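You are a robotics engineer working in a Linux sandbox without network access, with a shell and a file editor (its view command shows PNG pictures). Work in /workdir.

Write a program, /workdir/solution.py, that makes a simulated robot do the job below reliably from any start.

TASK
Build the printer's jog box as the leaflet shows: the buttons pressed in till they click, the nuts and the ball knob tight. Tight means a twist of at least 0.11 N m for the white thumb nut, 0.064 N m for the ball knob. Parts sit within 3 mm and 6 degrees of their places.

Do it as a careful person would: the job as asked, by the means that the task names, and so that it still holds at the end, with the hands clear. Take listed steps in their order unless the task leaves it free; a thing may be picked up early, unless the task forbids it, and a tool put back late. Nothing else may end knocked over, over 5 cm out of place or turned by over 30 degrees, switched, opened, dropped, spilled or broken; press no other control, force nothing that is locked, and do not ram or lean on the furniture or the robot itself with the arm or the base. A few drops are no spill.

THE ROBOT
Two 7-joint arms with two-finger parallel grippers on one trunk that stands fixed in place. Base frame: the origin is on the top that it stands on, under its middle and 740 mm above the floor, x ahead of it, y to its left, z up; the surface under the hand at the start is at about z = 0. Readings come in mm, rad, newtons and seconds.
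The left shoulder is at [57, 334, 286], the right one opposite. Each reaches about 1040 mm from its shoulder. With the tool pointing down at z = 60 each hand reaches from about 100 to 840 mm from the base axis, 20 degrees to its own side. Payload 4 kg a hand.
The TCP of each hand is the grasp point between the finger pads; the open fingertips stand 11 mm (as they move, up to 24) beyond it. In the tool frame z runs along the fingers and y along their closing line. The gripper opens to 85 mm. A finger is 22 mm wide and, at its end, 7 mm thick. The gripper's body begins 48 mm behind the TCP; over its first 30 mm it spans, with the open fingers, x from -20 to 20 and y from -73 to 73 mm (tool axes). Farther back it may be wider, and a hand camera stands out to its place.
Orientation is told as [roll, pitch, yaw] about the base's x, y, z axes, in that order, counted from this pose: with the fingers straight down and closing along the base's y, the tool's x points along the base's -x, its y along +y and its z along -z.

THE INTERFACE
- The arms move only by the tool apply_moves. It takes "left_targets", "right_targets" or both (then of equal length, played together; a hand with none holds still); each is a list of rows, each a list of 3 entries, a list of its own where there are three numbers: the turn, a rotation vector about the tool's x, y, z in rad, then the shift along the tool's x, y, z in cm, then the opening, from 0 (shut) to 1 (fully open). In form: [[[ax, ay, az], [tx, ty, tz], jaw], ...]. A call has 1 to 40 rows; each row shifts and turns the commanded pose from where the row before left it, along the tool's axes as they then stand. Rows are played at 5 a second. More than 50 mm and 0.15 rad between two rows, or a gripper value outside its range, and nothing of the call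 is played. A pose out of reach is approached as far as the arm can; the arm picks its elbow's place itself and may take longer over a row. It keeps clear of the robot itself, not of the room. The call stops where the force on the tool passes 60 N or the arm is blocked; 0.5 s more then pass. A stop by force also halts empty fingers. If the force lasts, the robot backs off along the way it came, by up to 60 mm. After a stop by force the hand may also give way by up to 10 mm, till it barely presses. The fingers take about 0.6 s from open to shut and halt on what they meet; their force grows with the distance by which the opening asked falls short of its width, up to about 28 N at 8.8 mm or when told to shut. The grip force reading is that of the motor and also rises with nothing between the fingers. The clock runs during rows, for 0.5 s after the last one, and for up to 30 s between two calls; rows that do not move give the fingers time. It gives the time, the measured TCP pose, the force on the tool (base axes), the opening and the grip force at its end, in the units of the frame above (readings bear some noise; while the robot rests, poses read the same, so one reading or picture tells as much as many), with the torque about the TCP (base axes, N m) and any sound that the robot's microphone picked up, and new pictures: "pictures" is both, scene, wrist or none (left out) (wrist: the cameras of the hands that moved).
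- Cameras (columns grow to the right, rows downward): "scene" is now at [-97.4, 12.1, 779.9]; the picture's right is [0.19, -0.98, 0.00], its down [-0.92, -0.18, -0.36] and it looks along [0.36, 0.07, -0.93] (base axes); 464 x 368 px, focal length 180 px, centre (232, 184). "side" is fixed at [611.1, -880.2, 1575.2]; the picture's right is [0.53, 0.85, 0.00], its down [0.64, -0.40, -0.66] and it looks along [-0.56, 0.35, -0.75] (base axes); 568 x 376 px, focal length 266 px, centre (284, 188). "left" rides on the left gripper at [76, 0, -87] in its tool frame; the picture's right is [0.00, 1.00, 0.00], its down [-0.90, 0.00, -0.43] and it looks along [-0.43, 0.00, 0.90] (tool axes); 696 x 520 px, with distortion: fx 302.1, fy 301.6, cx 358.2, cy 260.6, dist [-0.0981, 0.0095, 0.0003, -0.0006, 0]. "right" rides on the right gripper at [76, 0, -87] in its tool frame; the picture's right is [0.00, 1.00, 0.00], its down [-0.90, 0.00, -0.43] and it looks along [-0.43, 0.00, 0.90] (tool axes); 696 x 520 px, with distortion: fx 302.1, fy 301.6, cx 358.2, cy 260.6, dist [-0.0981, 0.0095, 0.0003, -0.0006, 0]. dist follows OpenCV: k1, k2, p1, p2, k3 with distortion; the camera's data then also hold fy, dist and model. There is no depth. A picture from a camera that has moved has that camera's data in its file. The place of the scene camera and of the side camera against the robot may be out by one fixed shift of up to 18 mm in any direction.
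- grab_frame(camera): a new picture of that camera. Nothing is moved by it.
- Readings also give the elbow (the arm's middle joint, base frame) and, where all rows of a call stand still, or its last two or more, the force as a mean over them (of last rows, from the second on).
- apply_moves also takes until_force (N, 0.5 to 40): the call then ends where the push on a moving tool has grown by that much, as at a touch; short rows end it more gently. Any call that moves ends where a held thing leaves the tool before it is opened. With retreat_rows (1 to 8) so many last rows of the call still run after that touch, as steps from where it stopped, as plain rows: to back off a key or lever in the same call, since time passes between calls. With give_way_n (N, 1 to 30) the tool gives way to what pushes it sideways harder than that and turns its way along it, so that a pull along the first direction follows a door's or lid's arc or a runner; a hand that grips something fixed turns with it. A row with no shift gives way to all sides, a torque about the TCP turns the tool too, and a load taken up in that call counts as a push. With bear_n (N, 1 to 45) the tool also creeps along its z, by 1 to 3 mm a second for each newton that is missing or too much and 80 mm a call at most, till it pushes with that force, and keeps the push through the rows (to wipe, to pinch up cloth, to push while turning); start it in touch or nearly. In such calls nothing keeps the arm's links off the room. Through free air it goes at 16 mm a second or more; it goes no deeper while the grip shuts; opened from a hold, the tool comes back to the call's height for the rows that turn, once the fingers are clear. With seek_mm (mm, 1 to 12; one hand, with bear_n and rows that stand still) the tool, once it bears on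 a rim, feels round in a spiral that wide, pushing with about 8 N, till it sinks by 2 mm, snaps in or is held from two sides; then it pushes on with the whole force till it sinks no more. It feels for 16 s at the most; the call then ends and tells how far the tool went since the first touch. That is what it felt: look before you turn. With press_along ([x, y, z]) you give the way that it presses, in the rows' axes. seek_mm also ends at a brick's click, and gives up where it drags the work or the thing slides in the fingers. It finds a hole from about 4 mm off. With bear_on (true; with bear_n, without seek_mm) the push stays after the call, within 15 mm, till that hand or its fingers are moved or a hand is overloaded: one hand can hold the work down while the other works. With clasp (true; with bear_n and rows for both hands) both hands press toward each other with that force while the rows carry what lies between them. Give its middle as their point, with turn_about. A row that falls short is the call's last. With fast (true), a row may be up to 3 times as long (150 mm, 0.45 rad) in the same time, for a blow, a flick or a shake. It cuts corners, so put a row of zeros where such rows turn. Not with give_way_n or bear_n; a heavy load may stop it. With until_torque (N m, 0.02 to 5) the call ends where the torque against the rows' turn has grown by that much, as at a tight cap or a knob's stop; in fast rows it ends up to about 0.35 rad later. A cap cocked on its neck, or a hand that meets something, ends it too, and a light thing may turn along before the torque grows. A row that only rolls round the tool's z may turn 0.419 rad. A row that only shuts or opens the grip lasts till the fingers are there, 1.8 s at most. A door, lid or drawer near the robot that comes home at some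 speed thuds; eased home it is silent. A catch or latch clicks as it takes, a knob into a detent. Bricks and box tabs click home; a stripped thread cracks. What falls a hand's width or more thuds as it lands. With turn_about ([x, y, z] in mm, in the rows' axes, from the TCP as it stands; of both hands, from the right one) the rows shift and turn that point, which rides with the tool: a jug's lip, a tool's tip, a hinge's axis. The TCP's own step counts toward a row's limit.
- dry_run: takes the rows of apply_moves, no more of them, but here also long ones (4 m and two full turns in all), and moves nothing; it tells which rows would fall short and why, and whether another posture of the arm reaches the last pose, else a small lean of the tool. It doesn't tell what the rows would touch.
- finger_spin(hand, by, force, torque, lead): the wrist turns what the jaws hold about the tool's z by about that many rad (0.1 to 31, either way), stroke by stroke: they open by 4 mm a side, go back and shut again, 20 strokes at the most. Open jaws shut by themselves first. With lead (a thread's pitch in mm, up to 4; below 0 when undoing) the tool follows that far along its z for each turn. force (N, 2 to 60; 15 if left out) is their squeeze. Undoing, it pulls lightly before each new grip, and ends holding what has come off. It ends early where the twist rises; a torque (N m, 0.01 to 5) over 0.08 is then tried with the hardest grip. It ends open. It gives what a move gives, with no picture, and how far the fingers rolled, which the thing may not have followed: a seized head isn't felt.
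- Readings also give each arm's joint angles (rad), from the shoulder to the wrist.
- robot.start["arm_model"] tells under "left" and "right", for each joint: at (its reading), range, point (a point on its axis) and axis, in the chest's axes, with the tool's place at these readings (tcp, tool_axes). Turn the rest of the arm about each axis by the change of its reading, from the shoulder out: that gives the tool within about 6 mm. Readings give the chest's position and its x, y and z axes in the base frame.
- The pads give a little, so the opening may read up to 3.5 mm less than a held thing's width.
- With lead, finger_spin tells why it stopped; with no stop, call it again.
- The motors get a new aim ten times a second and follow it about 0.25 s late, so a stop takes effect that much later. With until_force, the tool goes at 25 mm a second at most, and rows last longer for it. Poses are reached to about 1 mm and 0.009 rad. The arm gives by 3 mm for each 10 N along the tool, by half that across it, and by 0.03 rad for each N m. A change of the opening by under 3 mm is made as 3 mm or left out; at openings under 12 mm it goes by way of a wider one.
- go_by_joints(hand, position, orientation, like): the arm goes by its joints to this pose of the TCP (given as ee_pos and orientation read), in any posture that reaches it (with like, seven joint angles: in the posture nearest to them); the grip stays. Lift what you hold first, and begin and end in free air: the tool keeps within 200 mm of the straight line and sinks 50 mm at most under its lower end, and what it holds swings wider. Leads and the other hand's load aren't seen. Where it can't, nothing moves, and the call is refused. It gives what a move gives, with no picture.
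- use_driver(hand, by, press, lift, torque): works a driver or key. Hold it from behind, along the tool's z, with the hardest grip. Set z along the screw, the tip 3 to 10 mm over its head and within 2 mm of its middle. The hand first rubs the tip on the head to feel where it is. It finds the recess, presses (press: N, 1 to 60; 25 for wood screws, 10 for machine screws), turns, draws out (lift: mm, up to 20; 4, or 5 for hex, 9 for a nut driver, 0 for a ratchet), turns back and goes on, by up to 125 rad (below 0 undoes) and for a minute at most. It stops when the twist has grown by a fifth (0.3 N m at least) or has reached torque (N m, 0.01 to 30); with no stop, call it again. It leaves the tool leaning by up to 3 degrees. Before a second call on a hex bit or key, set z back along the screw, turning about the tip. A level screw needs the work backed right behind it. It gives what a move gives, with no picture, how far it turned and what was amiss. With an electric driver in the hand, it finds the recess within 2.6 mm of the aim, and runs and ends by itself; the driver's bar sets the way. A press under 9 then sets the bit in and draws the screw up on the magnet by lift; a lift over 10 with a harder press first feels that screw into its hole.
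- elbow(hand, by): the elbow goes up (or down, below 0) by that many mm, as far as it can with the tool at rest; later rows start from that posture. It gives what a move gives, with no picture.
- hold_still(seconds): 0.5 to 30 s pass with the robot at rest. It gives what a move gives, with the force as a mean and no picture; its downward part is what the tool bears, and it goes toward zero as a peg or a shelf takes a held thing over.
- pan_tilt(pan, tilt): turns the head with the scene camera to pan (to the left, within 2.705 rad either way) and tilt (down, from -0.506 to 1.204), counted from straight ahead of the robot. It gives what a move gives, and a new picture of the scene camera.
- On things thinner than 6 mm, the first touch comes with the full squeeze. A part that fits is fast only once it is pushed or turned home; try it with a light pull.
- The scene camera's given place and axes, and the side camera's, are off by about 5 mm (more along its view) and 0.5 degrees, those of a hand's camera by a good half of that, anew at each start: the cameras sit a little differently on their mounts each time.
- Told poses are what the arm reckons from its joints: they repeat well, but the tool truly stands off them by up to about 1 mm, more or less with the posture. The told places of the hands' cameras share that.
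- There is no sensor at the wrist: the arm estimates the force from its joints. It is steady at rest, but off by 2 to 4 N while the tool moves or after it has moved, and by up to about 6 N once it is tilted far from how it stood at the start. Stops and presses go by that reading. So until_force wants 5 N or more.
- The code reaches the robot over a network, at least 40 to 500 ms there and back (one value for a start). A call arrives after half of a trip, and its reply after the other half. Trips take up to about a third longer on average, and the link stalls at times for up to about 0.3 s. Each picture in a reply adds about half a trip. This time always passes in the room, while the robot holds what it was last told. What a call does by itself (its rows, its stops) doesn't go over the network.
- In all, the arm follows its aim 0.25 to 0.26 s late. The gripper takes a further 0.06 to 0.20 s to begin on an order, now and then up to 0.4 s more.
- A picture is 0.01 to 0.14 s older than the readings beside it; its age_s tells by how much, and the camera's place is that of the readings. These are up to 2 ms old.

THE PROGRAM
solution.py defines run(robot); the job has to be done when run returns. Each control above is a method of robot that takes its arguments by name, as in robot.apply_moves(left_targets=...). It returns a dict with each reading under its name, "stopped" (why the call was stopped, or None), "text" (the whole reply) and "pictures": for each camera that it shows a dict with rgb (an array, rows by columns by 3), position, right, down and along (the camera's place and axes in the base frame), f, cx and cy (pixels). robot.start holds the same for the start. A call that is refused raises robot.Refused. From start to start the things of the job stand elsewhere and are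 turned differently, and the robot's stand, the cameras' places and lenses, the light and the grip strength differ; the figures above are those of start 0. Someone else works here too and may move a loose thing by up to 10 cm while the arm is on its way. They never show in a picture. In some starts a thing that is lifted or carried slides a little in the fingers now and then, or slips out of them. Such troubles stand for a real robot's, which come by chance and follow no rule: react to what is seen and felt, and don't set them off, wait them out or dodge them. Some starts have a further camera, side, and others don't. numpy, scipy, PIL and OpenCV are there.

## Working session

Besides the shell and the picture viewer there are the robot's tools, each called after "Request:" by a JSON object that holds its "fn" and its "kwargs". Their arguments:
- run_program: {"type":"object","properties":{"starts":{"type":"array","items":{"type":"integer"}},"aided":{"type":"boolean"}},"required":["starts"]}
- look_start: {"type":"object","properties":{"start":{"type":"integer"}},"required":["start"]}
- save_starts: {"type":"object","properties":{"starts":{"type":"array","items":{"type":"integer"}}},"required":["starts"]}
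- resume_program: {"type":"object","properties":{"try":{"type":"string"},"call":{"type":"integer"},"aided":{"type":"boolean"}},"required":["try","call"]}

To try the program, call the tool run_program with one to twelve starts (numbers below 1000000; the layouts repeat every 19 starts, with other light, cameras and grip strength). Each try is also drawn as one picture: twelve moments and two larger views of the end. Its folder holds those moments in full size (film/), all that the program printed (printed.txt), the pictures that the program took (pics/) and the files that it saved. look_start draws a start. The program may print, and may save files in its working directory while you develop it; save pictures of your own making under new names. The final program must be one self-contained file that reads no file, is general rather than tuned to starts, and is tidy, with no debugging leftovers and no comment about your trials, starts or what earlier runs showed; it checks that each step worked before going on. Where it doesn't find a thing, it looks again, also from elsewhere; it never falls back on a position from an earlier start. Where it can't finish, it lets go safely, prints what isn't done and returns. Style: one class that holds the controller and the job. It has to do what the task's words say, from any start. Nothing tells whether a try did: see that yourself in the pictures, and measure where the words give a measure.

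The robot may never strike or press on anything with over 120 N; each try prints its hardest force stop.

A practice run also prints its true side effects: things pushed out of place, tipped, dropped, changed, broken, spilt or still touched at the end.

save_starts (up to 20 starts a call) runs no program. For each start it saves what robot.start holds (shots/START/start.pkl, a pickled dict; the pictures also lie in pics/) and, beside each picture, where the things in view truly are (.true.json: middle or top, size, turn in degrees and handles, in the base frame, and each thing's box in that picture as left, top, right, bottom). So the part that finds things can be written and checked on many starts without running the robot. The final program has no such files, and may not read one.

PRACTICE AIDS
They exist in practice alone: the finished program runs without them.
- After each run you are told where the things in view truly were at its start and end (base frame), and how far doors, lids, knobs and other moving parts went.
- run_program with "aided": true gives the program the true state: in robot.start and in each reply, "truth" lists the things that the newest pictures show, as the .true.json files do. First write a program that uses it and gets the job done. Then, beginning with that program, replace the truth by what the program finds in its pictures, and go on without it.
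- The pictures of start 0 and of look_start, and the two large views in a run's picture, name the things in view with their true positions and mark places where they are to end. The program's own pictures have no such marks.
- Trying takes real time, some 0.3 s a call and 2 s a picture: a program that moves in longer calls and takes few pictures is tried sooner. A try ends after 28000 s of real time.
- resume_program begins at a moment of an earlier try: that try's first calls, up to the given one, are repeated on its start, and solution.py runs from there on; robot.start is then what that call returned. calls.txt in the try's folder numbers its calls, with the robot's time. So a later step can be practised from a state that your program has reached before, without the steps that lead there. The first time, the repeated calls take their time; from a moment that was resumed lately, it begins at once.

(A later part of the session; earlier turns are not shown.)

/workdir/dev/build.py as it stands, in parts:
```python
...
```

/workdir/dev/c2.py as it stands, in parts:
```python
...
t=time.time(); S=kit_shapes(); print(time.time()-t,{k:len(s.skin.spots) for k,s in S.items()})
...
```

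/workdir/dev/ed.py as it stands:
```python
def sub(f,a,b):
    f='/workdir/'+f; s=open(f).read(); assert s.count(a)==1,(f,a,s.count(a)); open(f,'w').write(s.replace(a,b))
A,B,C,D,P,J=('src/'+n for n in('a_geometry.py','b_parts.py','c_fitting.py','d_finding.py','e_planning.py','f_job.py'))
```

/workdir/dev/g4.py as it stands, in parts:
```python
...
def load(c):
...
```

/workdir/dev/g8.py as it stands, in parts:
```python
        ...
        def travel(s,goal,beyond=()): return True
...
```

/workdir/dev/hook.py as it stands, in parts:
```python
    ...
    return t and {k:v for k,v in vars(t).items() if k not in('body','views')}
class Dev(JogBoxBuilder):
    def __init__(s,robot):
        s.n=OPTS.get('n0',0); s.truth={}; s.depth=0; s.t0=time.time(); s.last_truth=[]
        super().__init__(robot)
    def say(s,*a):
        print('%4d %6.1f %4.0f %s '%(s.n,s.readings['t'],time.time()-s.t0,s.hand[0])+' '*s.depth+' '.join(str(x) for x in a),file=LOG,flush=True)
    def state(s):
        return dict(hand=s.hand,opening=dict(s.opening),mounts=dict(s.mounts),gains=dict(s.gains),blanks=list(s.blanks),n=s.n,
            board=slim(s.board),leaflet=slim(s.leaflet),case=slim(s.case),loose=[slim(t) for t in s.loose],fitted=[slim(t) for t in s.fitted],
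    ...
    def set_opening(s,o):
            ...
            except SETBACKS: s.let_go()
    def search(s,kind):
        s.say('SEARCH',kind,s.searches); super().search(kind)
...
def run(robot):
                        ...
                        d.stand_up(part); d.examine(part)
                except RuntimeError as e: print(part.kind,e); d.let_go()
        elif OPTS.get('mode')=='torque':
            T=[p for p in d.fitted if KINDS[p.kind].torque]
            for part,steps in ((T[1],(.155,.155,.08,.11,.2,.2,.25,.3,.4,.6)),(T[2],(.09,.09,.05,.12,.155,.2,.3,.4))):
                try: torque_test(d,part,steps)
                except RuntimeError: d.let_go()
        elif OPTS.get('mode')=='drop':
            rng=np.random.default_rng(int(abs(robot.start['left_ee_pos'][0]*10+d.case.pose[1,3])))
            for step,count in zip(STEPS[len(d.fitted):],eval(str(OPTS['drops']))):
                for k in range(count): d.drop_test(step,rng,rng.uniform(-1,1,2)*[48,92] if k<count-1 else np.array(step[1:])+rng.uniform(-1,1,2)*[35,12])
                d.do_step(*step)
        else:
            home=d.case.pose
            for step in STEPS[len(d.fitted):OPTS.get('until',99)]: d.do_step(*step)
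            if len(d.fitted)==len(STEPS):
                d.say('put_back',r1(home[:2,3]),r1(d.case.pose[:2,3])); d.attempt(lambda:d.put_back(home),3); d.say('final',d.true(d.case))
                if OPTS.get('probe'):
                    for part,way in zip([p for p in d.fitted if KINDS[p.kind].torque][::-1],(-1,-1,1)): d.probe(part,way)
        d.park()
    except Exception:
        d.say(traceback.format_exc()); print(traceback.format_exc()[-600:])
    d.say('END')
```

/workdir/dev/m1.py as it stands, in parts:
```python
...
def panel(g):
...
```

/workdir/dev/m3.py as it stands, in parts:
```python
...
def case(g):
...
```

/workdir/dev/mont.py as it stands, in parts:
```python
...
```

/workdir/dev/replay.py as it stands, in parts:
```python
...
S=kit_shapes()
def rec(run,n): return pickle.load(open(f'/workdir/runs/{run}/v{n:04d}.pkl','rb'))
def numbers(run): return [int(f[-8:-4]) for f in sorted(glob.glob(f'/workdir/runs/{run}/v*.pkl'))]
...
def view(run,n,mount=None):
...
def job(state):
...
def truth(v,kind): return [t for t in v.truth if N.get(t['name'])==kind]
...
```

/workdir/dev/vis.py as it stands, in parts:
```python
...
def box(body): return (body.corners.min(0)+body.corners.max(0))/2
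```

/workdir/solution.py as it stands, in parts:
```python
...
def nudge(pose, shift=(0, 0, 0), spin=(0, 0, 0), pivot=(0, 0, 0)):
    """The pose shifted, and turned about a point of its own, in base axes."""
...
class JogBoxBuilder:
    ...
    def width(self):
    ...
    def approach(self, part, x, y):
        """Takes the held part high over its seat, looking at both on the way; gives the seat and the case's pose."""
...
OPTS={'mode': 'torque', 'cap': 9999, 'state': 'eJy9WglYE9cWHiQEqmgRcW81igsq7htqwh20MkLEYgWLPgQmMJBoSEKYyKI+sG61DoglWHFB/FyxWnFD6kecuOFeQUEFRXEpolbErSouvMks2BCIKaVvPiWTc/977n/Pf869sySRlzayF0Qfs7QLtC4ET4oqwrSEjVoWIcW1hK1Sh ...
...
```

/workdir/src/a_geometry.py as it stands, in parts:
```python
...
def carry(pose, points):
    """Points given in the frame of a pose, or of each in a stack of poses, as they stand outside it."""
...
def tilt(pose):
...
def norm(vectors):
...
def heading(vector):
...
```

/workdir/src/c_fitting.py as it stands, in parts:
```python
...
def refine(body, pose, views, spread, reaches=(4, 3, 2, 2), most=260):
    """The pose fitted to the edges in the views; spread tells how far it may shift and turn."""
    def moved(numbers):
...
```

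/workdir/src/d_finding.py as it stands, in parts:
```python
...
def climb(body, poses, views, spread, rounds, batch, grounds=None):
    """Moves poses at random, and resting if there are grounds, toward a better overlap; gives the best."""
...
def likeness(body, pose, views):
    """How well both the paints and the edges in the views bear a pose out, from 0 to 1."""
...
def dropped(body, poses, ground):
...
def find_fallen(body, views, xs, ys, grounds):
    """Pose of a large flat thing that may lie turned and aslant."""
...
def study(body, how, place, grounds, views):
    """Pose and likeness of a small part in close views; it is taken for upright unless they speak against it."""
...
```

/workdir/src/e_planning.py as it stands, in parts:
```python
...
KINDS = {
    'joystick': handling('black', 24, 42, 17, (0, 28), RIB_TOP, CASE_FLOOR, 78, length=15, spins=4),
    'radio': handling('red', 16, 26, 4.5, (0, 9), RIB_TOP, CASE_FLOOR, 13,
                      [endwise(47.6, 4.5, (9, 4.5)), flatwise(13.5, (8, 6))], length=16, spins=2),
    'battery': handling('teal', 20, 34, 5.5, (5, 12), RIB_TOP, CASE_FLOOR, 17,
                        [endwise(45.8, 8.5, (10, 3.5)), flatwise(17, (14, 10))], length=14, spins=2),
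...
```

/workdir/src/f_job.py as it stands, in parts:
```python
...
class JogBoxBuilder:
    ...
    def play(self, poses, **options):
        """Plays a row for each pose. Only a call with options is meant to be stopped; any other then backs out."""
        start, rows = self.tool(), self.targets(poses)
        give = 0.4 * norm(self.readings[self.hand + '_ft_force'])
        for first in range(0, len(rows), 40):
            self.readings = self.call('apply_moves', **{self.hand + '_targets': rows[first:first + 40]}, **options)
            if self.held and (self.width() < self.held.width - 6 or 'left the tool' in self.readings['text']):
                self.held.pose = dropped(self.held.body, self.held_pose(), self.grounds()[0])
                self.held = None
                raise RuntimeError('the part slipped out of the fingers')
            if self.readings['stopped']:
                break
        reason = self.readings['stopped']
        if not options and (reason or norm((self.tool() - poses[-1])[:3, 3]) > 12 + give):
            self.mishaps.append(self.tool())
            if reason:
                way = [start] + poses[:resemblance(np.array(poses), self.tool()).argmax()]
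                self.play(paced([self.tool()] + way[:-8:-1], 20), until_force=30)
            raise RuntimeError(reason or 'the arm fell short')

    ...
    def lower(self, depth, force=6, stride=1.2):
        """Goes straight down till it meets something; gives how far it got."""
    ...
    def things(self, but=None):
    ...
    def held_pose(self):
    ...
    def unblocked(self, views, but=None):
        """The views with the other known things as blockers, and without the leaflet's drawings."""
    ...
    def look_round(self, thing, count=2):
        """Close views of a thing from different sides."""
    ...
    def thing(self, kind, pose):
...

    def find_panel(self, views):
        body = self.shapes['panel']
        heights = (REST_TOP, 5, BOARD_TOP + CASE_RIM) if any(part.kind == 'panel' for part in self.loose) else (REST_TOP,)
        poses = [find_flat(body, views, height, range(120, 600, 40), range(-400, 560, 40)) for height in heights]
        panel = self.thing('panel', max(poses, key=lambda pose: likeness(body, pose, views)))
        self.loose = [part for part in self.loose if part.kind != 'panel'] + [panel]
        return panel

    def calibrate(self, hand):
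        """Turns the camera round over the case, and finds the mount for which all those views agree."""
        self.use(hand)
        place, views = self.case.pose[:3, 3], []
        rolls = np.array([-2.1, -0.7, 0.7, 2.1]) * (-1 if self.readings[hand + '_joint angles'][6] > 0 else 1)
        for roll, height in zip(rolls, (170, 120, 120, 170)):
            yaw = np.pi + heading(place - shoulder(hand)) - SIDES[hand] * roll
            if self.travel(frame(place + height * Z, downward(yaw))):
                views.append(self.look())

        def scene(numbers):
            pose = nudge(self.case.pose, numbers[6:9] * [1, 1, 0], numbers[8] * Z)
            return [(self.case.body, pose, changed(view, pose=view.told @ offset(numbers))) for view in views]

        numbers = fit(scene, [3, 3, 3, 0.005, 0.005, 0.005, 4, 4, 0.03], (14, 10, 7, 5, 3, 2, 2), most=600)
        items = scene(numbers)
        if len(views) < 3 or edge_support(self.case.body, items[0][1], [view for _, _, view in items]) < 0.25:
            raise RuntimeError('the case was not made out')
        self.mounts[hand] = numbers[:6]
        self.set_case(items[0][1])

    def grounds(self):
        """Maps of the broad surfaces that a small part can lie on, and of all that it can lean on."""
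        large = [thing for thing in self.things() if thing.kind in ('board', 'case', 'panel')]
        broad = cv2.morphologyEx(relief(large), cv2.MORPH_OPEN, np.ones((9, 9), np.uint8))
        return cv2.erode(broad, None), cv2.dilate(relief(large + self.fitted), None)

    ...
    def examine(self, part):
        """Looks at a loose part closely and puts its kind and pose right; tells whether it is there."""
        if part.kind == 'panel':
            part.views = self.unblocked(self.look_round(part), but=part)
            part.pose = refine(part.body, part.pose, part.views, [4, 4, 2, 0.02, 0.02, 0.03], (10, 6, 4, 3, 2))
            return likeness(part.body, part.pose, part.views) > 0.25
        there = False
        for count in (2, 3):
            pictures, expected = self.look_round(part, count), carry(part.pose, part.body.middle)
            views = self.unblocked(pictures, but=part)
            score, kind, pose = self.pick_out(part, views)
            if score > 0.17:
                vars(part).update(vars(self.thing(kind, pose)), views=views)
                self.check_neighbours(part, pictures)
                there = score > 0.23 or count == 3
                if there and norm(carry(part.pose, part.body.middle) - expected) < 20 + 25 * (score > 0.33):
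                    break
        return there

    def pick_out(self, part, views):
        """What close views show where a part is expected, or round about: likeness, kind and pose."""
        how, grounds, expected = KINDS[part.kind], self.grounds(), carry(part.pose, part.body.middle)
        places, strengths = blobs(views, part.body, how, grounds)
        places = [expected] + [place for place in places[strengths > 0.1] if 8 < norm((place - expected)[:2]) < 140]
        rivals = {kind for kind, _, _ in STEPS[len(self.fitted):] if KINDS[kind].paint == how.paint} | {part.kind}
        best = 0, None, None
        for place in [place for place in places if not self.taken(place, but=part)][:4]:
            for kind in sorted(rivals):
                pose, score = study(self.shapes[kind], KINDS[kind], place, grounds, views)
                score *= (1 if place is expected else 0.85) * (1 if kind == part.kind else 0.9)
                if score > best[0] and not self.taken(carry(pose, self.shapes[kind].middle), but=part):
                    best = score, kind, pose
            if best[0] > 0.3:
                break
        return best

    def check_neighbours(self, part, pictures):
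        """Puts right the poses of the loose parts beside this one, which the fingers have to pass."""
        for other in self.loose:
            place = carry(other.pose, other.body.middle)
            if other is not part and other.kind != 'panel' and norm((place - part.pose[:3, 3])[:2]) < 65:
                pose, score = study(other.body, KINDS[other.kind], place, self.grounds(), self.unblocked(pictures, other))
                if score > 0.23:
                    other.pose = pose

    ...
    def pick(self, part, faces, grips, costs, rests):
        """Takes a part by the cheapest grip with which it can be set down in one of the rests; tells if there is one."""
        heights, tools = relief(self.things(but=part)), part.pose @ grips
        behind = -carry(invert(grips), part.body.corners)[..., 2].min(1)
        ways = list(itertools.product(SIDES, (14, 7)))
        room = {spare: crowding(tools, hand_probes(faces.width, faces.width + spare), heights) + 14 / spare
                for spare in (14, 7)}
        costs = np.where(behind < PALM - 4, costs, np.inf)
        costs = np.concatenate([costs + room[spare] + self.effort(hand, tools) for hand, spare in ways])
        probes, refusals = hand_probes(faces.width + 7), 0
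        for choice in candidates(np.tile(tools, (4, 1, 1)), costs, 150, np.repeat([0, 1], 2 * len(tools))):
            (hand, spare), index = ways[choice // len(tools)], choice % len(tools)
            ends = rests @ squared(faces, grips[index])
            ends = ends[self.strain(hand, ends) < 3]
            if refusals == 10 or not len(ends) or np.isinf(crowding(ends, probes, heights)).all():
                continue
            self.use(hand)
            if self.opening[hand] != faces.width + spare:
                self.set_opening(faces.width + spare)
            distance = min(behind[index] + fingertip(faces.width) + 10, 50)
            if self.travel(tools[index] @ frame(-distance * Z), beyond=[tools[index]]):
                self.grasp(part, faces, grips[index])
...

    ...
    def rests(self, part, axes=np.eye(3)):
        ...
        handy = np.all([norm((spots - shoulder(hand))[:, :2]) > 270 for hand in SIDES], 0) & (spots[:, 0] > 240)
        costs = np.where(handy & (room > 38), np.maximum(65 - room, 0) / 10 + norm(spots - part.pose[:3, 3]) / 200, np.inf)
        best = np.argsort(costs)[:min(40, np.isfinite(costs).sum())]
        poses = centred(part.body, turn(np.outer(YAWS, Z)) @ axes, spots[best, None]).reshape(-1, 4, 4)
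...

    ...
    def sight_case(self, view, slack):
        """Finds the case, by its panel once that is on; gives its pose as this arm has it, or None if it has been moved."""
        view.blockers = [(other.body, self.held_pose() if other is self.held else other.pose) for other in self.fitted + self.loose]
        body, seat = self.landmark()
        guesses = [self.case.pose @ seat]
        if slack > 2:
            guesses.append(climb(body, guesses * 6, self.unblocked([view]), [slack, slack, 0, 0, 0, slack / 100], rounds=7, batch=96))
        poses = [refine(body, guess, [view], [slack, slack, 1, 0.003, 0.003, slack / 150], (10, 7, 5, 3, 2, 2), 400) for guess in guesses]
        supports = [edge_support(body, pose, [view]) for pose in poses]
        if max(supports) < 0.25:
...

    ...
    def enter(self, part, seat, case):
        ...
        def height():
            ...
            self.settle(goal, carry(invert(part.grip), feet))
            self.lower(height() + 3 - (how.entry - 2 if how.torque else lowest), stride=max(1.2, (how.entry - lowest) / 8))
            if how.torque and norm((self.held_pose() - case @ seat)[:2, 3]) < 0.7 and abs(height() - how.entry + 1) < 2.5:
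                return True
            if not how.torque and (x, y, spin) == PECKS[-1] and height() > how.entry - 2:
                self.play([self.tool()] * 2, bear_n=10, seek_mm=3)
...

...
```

```bash
cd /workdir/dev; python - <<'E'
from ed import *
p='/workdir/src/f_job.py'
s=open(p).read(); a=s.index("    def find_panel(self, views):"); b=s.index("    def calibrate(")
s=s[:a]+'''    def find_panel(self, views):
        """Searches the table for a panel that has been dropped or moved."""
        self.loose = [part for part in self.loose if part.kind != 'panel']
        xs, ys = range(120, 600, 60), range(-400, 600, 60)
        pose = find_fallen(self.shapes['panel'], self.unblocked(views), xs, ys, self.grounds())
        self.loose.append(self.thing('panel', pose))

'''+s[b:]; open(p,'w').write(s)
sub(J,'''            part.views = self.unblocked(self.look_round(part), but=part)
            part.pose = refine(part.body, part.pose, part.views, [4, 4, 2, 0.02, 0.02, 0.03], (10, 6, 4, 3, 2))
            return likeness(part.body, part.pose, part.views) > 0.25
''','''            return self.examine_panel(part)
''')
sub(J,'''    def pick_out(self''','''    def examine_panel(self, panel):
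        for _ in range(2):
            panel.views = self.unblocked(self.look_round(panel), but=panel)
            panel.pose = refine(panel.body, panel.pose, panel.views, [4, 4, 2, 0.02, 0.02, 0.03], (10, 6, 4, 3, 2))
            if likeness(panel.body, panel.pose, panel.views) > 0.42:
                return True
            xs, ys = panel.pose[:2, 3:] + np.arange(-100, 101, 50)
            poses = panel.pose, find_fallen(panel.body, panel.views, xs, ys, self.grounds(but=panel))
            panel.pose = max(poses, key=lambda pose: likeness(panel.body, pose, panel.views))
        return likeness(panel.body, panel.pose, panel.views) > 0.25

    def pick_out(self''')
sub(J,"    def grounds(self):","    def grounds(self, but=None):")
sub(J,"large = [thing for thing in self.things() if","large = [thing for thing in self.things(but) if")
sub(J,'''                self.held.pose = dropped(self.held.body, self.held_pose(), self.grounds()[0])''','''                self.held.pose = dropped(self.held.body, self.held_pose(), self.grounds()[0])''')
sub(J,'''                pose, score = study(other.body, KINDS[other.kind], place, self.grounds(), self.unblocked(pictures, other))
''','''                views = self.unblocked(pictures, but=other)
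                pose, score = study(other.body, KINDS[other.kind], place, self.grounds(), views)
''')
sub(J,'"""Takes a part by the cheapest grip with which it can be set down in one of the rests; tells if there is one."""','"""Takes a part by the cheapest grip that lets it be set down in one of the rests; tells if there is one."""')
sub(J,'''        costs = np.where(handy & (room > 38), np.maximum(65 - room, 0) / 10 + norm(spots - part.pose[:3, 3]) / 200, np.inf)
''','''        costs = np.maximum(65 - room, 0) / 10 + norm(spots - part.pose[:3, 3]) / 200
        costs = np.where(handy & (room > 38), costs, np.inf)
''')
sub(J,'''        """Finds the case, by its panel once that is on; gives its pose as this arm has it, or None if it has been moved."""
        view.blockers = [(other.body, self.held_pose() if other is self.held else other.pose) for other in self.fitted + self.loose]
''','''        """Finds the case, by its panel once that is on; gives its pose as this arm has it, or None if it is gone."""
        view.blockers = [(other.body, self.held_pose() if other is self.held else other.pose)
                         for other in self.fitted + self.loose]
''')
sub(J,'''            guesses.append(climb(body, guesses * 6, self.unblocked([view]), [slack, slack, 0, 0, 0, slack / 100], rounds=7, batch=96))
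        poses = [refine(body, guess, [view], [slack, slack, 1, 0.003, 0.003, slack / 150], (10, 7, 5, 3, 2, 2), 400) for guess in guesses]
''','''            spread = [slack, slack, 0, 0, 0, slack / 100]
            guesses.append(climb(body, guesses * 6, self.unblocked([view]), spread, rounds=7, batch=96))
        spread = [slack, slack, 1, 0.003, 0.003, slack / 150]
        poses = [refine(body, guess, [view], spread, (10, 7, 5, 3, 2, 2), 400) for guess in guesses]
''')
sub(J,'''            self.lower(height() + 3 - (how.entry - 2 if how.torque else lowest), stride=max(1.2, (how.entry - lowest) / 8))
            if how.torque and norm((self.held_pose() - case @ seat)[:2, 3]) < 0.7 and abs(height() - how.entry + 1) < 2.5:
                return True
''','''            end = how.entry - 2 if how.torque else lowest
            self.lower(height() + 3 - end, stride=max(1.2, (how.entry - lowest) / 8))
            aside = norm((self.held_pose() - case @ seat)[:2, 3])
            if how.torque and aside < 0.7 and abs(height() - how.entry + 1) < 2.5:
                return True
''')
E
cd ..; awk 'length>120{print FILENAME":"FNR": "$0}' src/*.py; grep -n "yaws" dev/vis.py | head -3; cd dev; cat > k14.py <<'E'
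"""find_fallen on recorded panel views, from a displaced guess"""
from replay import *
import re
def one(run):
    out=[]
    L=open(f'/workdir/runs/{run}/log.txt').read().split('\n')
    for l in L:
        m=re.match(r'\s*(\d+) .* examined \w+ panel',l)
        if not m: continue
        ns=[n for n in numbers(run) if n<=int(m[1])][-2:]; vs=[view(run,n) for n in ns]; J=job(vs[0].state); p=[p for p in J.loose if p.kind=='panel'][0]
        V=J.unblocked(vs,but=p); t=[t for v in vs for t in truth(v,'panel')][0]; t0=time.time()
        xs,ys=p.pose[:2,3:]+np.array([[23],[-31]])+np.arange(-100,101,50)
        q=find_fallen(p.body,V,xs,ys,J.grounds(but=p))
        out.append('%s %s d%s tilt %.0f/%s yaw %.0f/%s like %.2f %.0fs'%(run,m[1],(carry(q,box(p.body))-t['centre']).round(),np.degrees(tilt(q)),t['tilt'],np.degrees(heading(q[:3,0])),t['yaw']+90,likeness(p.body,q,V),time.time()-t0))
    vs=[view(run,n) for n in numbers(run)[:8]]; J=job(rec(run,numbers(run)[17])['state']); t0=time.time(); J.find_panel(vs); q=J.loose[-1].pose; t=[t for v in vs for t in truth(v,'panel')][0]
    out.append('  survey d%s tilt %.0f yaw %.0f %.0fs'%((carry(q,box(S['panel']))-t['centre']).round(),np.degrees(tilt(q)),np.degrees(heading(q[:3,0])),time.time()-t0))
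    return '\n'.join(out)
from multiprocessing import Pool
if __name__=='__main__':
    P=Pool(2)
    for o in P.map(one,sys.argv[1:]): print(o)
E
timeout 200 python k14.py 019_start57 019_start58 019_start61 019_start75 019_start62 019_start73
```

```text
019_start57 194 d[ 0. -1. -1.] tilt 0/0 yaw 0/0.0 like 0.64 1s
  survey d[ 0. -0. -1.] tilt 0 yaw 0 4s
019_start58 309 d[-1.  1. -0.] tilt 0/0 yaw -0/0.0 like 0.57 1s
  survey d[-0.  1. -1.] tilt 0 yaw -0 4s
019_start61 326 d[ 3.  0. -1.] tilt 1/0 yaw 0/0.0 like 0.62 1s
  survey d[ 2. -0. -1.] tilt 0 yaw 0 5s
019_start75 207 d[ 2.  1. -1.] tilt 1/0 yaw 1/0.0 like 0.48 1s
  survey d[-0.  1. -1.] tilt 0 yaw 1 4s
019_start62 285 d[ 0. -2. -0.] tilt 0/0 yaw -0/0.0 like 0.55 1s
  survey d[ 0. -1. -0.] tilt 1 yaw -0 4s
019_start73 247 d[-0.  0. -1.] tilt 0/0 yaw -0/0.0 like 0.63 1s
  survey d[-0.  0. -1.] tilt 0 yaw -0 4s
```

```bash
cd /workdir/dev; python - <<'E'
import pickle
keys={tuple(pickle.load(open(f'/workdir/shots/{i}/start.pkl','rb'))['left_ee_pos'][:2]):f for i,f in zip((60,63,64,69,71,72),(0.15,0.45,0.65,0.85,1.0,1.5))}
print(keys)
h=open('hook.py').read()
h=h.replace("class Dev(JogBoxBuilder):","PDROP=%r\nclass Dev(JogBoxBuilder):"%keys)
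h=h.replace("    def search(s,kind):","""    def approach(s,part,x,y):
        if part.kind=='panel' and getattr(s,'pdrop',None):
            f,s.pdrop=s.pdrop,None; a=s.held_pose(); b=nudge(s.case.pose,90*s.case.pose[:3,0])
            p=a.copy(); p[:2,3]=(a+min(f,1)*(b-a))[:2,3]-[max(f-1,0)*150,0]; p[2,3]=104
            s.travel(p@part.grip); part.pose=dropped(part.body,s.held_pose(),s.grounds()[0]); s.held=None
            s.set_opening(s.width()+12); s.say('DROPPED panel',f); raise RuntimeError('test drop')
        return super().approach(part,x,y)
    def search(s,kind):""")
h=h.replace("""            home=d.case.pose
""","""            home=d.case.pose
            d.pdrop=OPTS.get('pdrop') and next((f for k,f in PDROP.items() if norm(np.array(k)-robot.start['left_ee_pos'][:2])<0.5),None)
            if d.pdrop: OPTS['until']=4
""")
open('hook.py','w').write(h)
E
timeout 100 python g8.py 008_start3 017_start54; timeout 250 python k5.py 1 9 10 2>&1 | tail -5; cd ..; python dev/build.py pdrop=1; python -m pyflakes solution.py 2>/dev/null | head
```

```text
{(431.0, 160.9): 0.15, (366.4, 82.5): 0.45, (516.8, 413.8): 0.65, (501.3, 209.7): 0.85, (503.4, 409.0): 1.0, (406.5, 213.7): 1.5}
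008_start3 28s 14 loose
   board [ 0.4  5.  -5.8] tilt 0/0
   leaflet [ 29.2   0.3 -33.5] tilt 0/0
017_start54 27s 14 loose
   leaflet [ 31.5  -2.  -33.5] tilt 0/0
9 
10 
2031 lines
```

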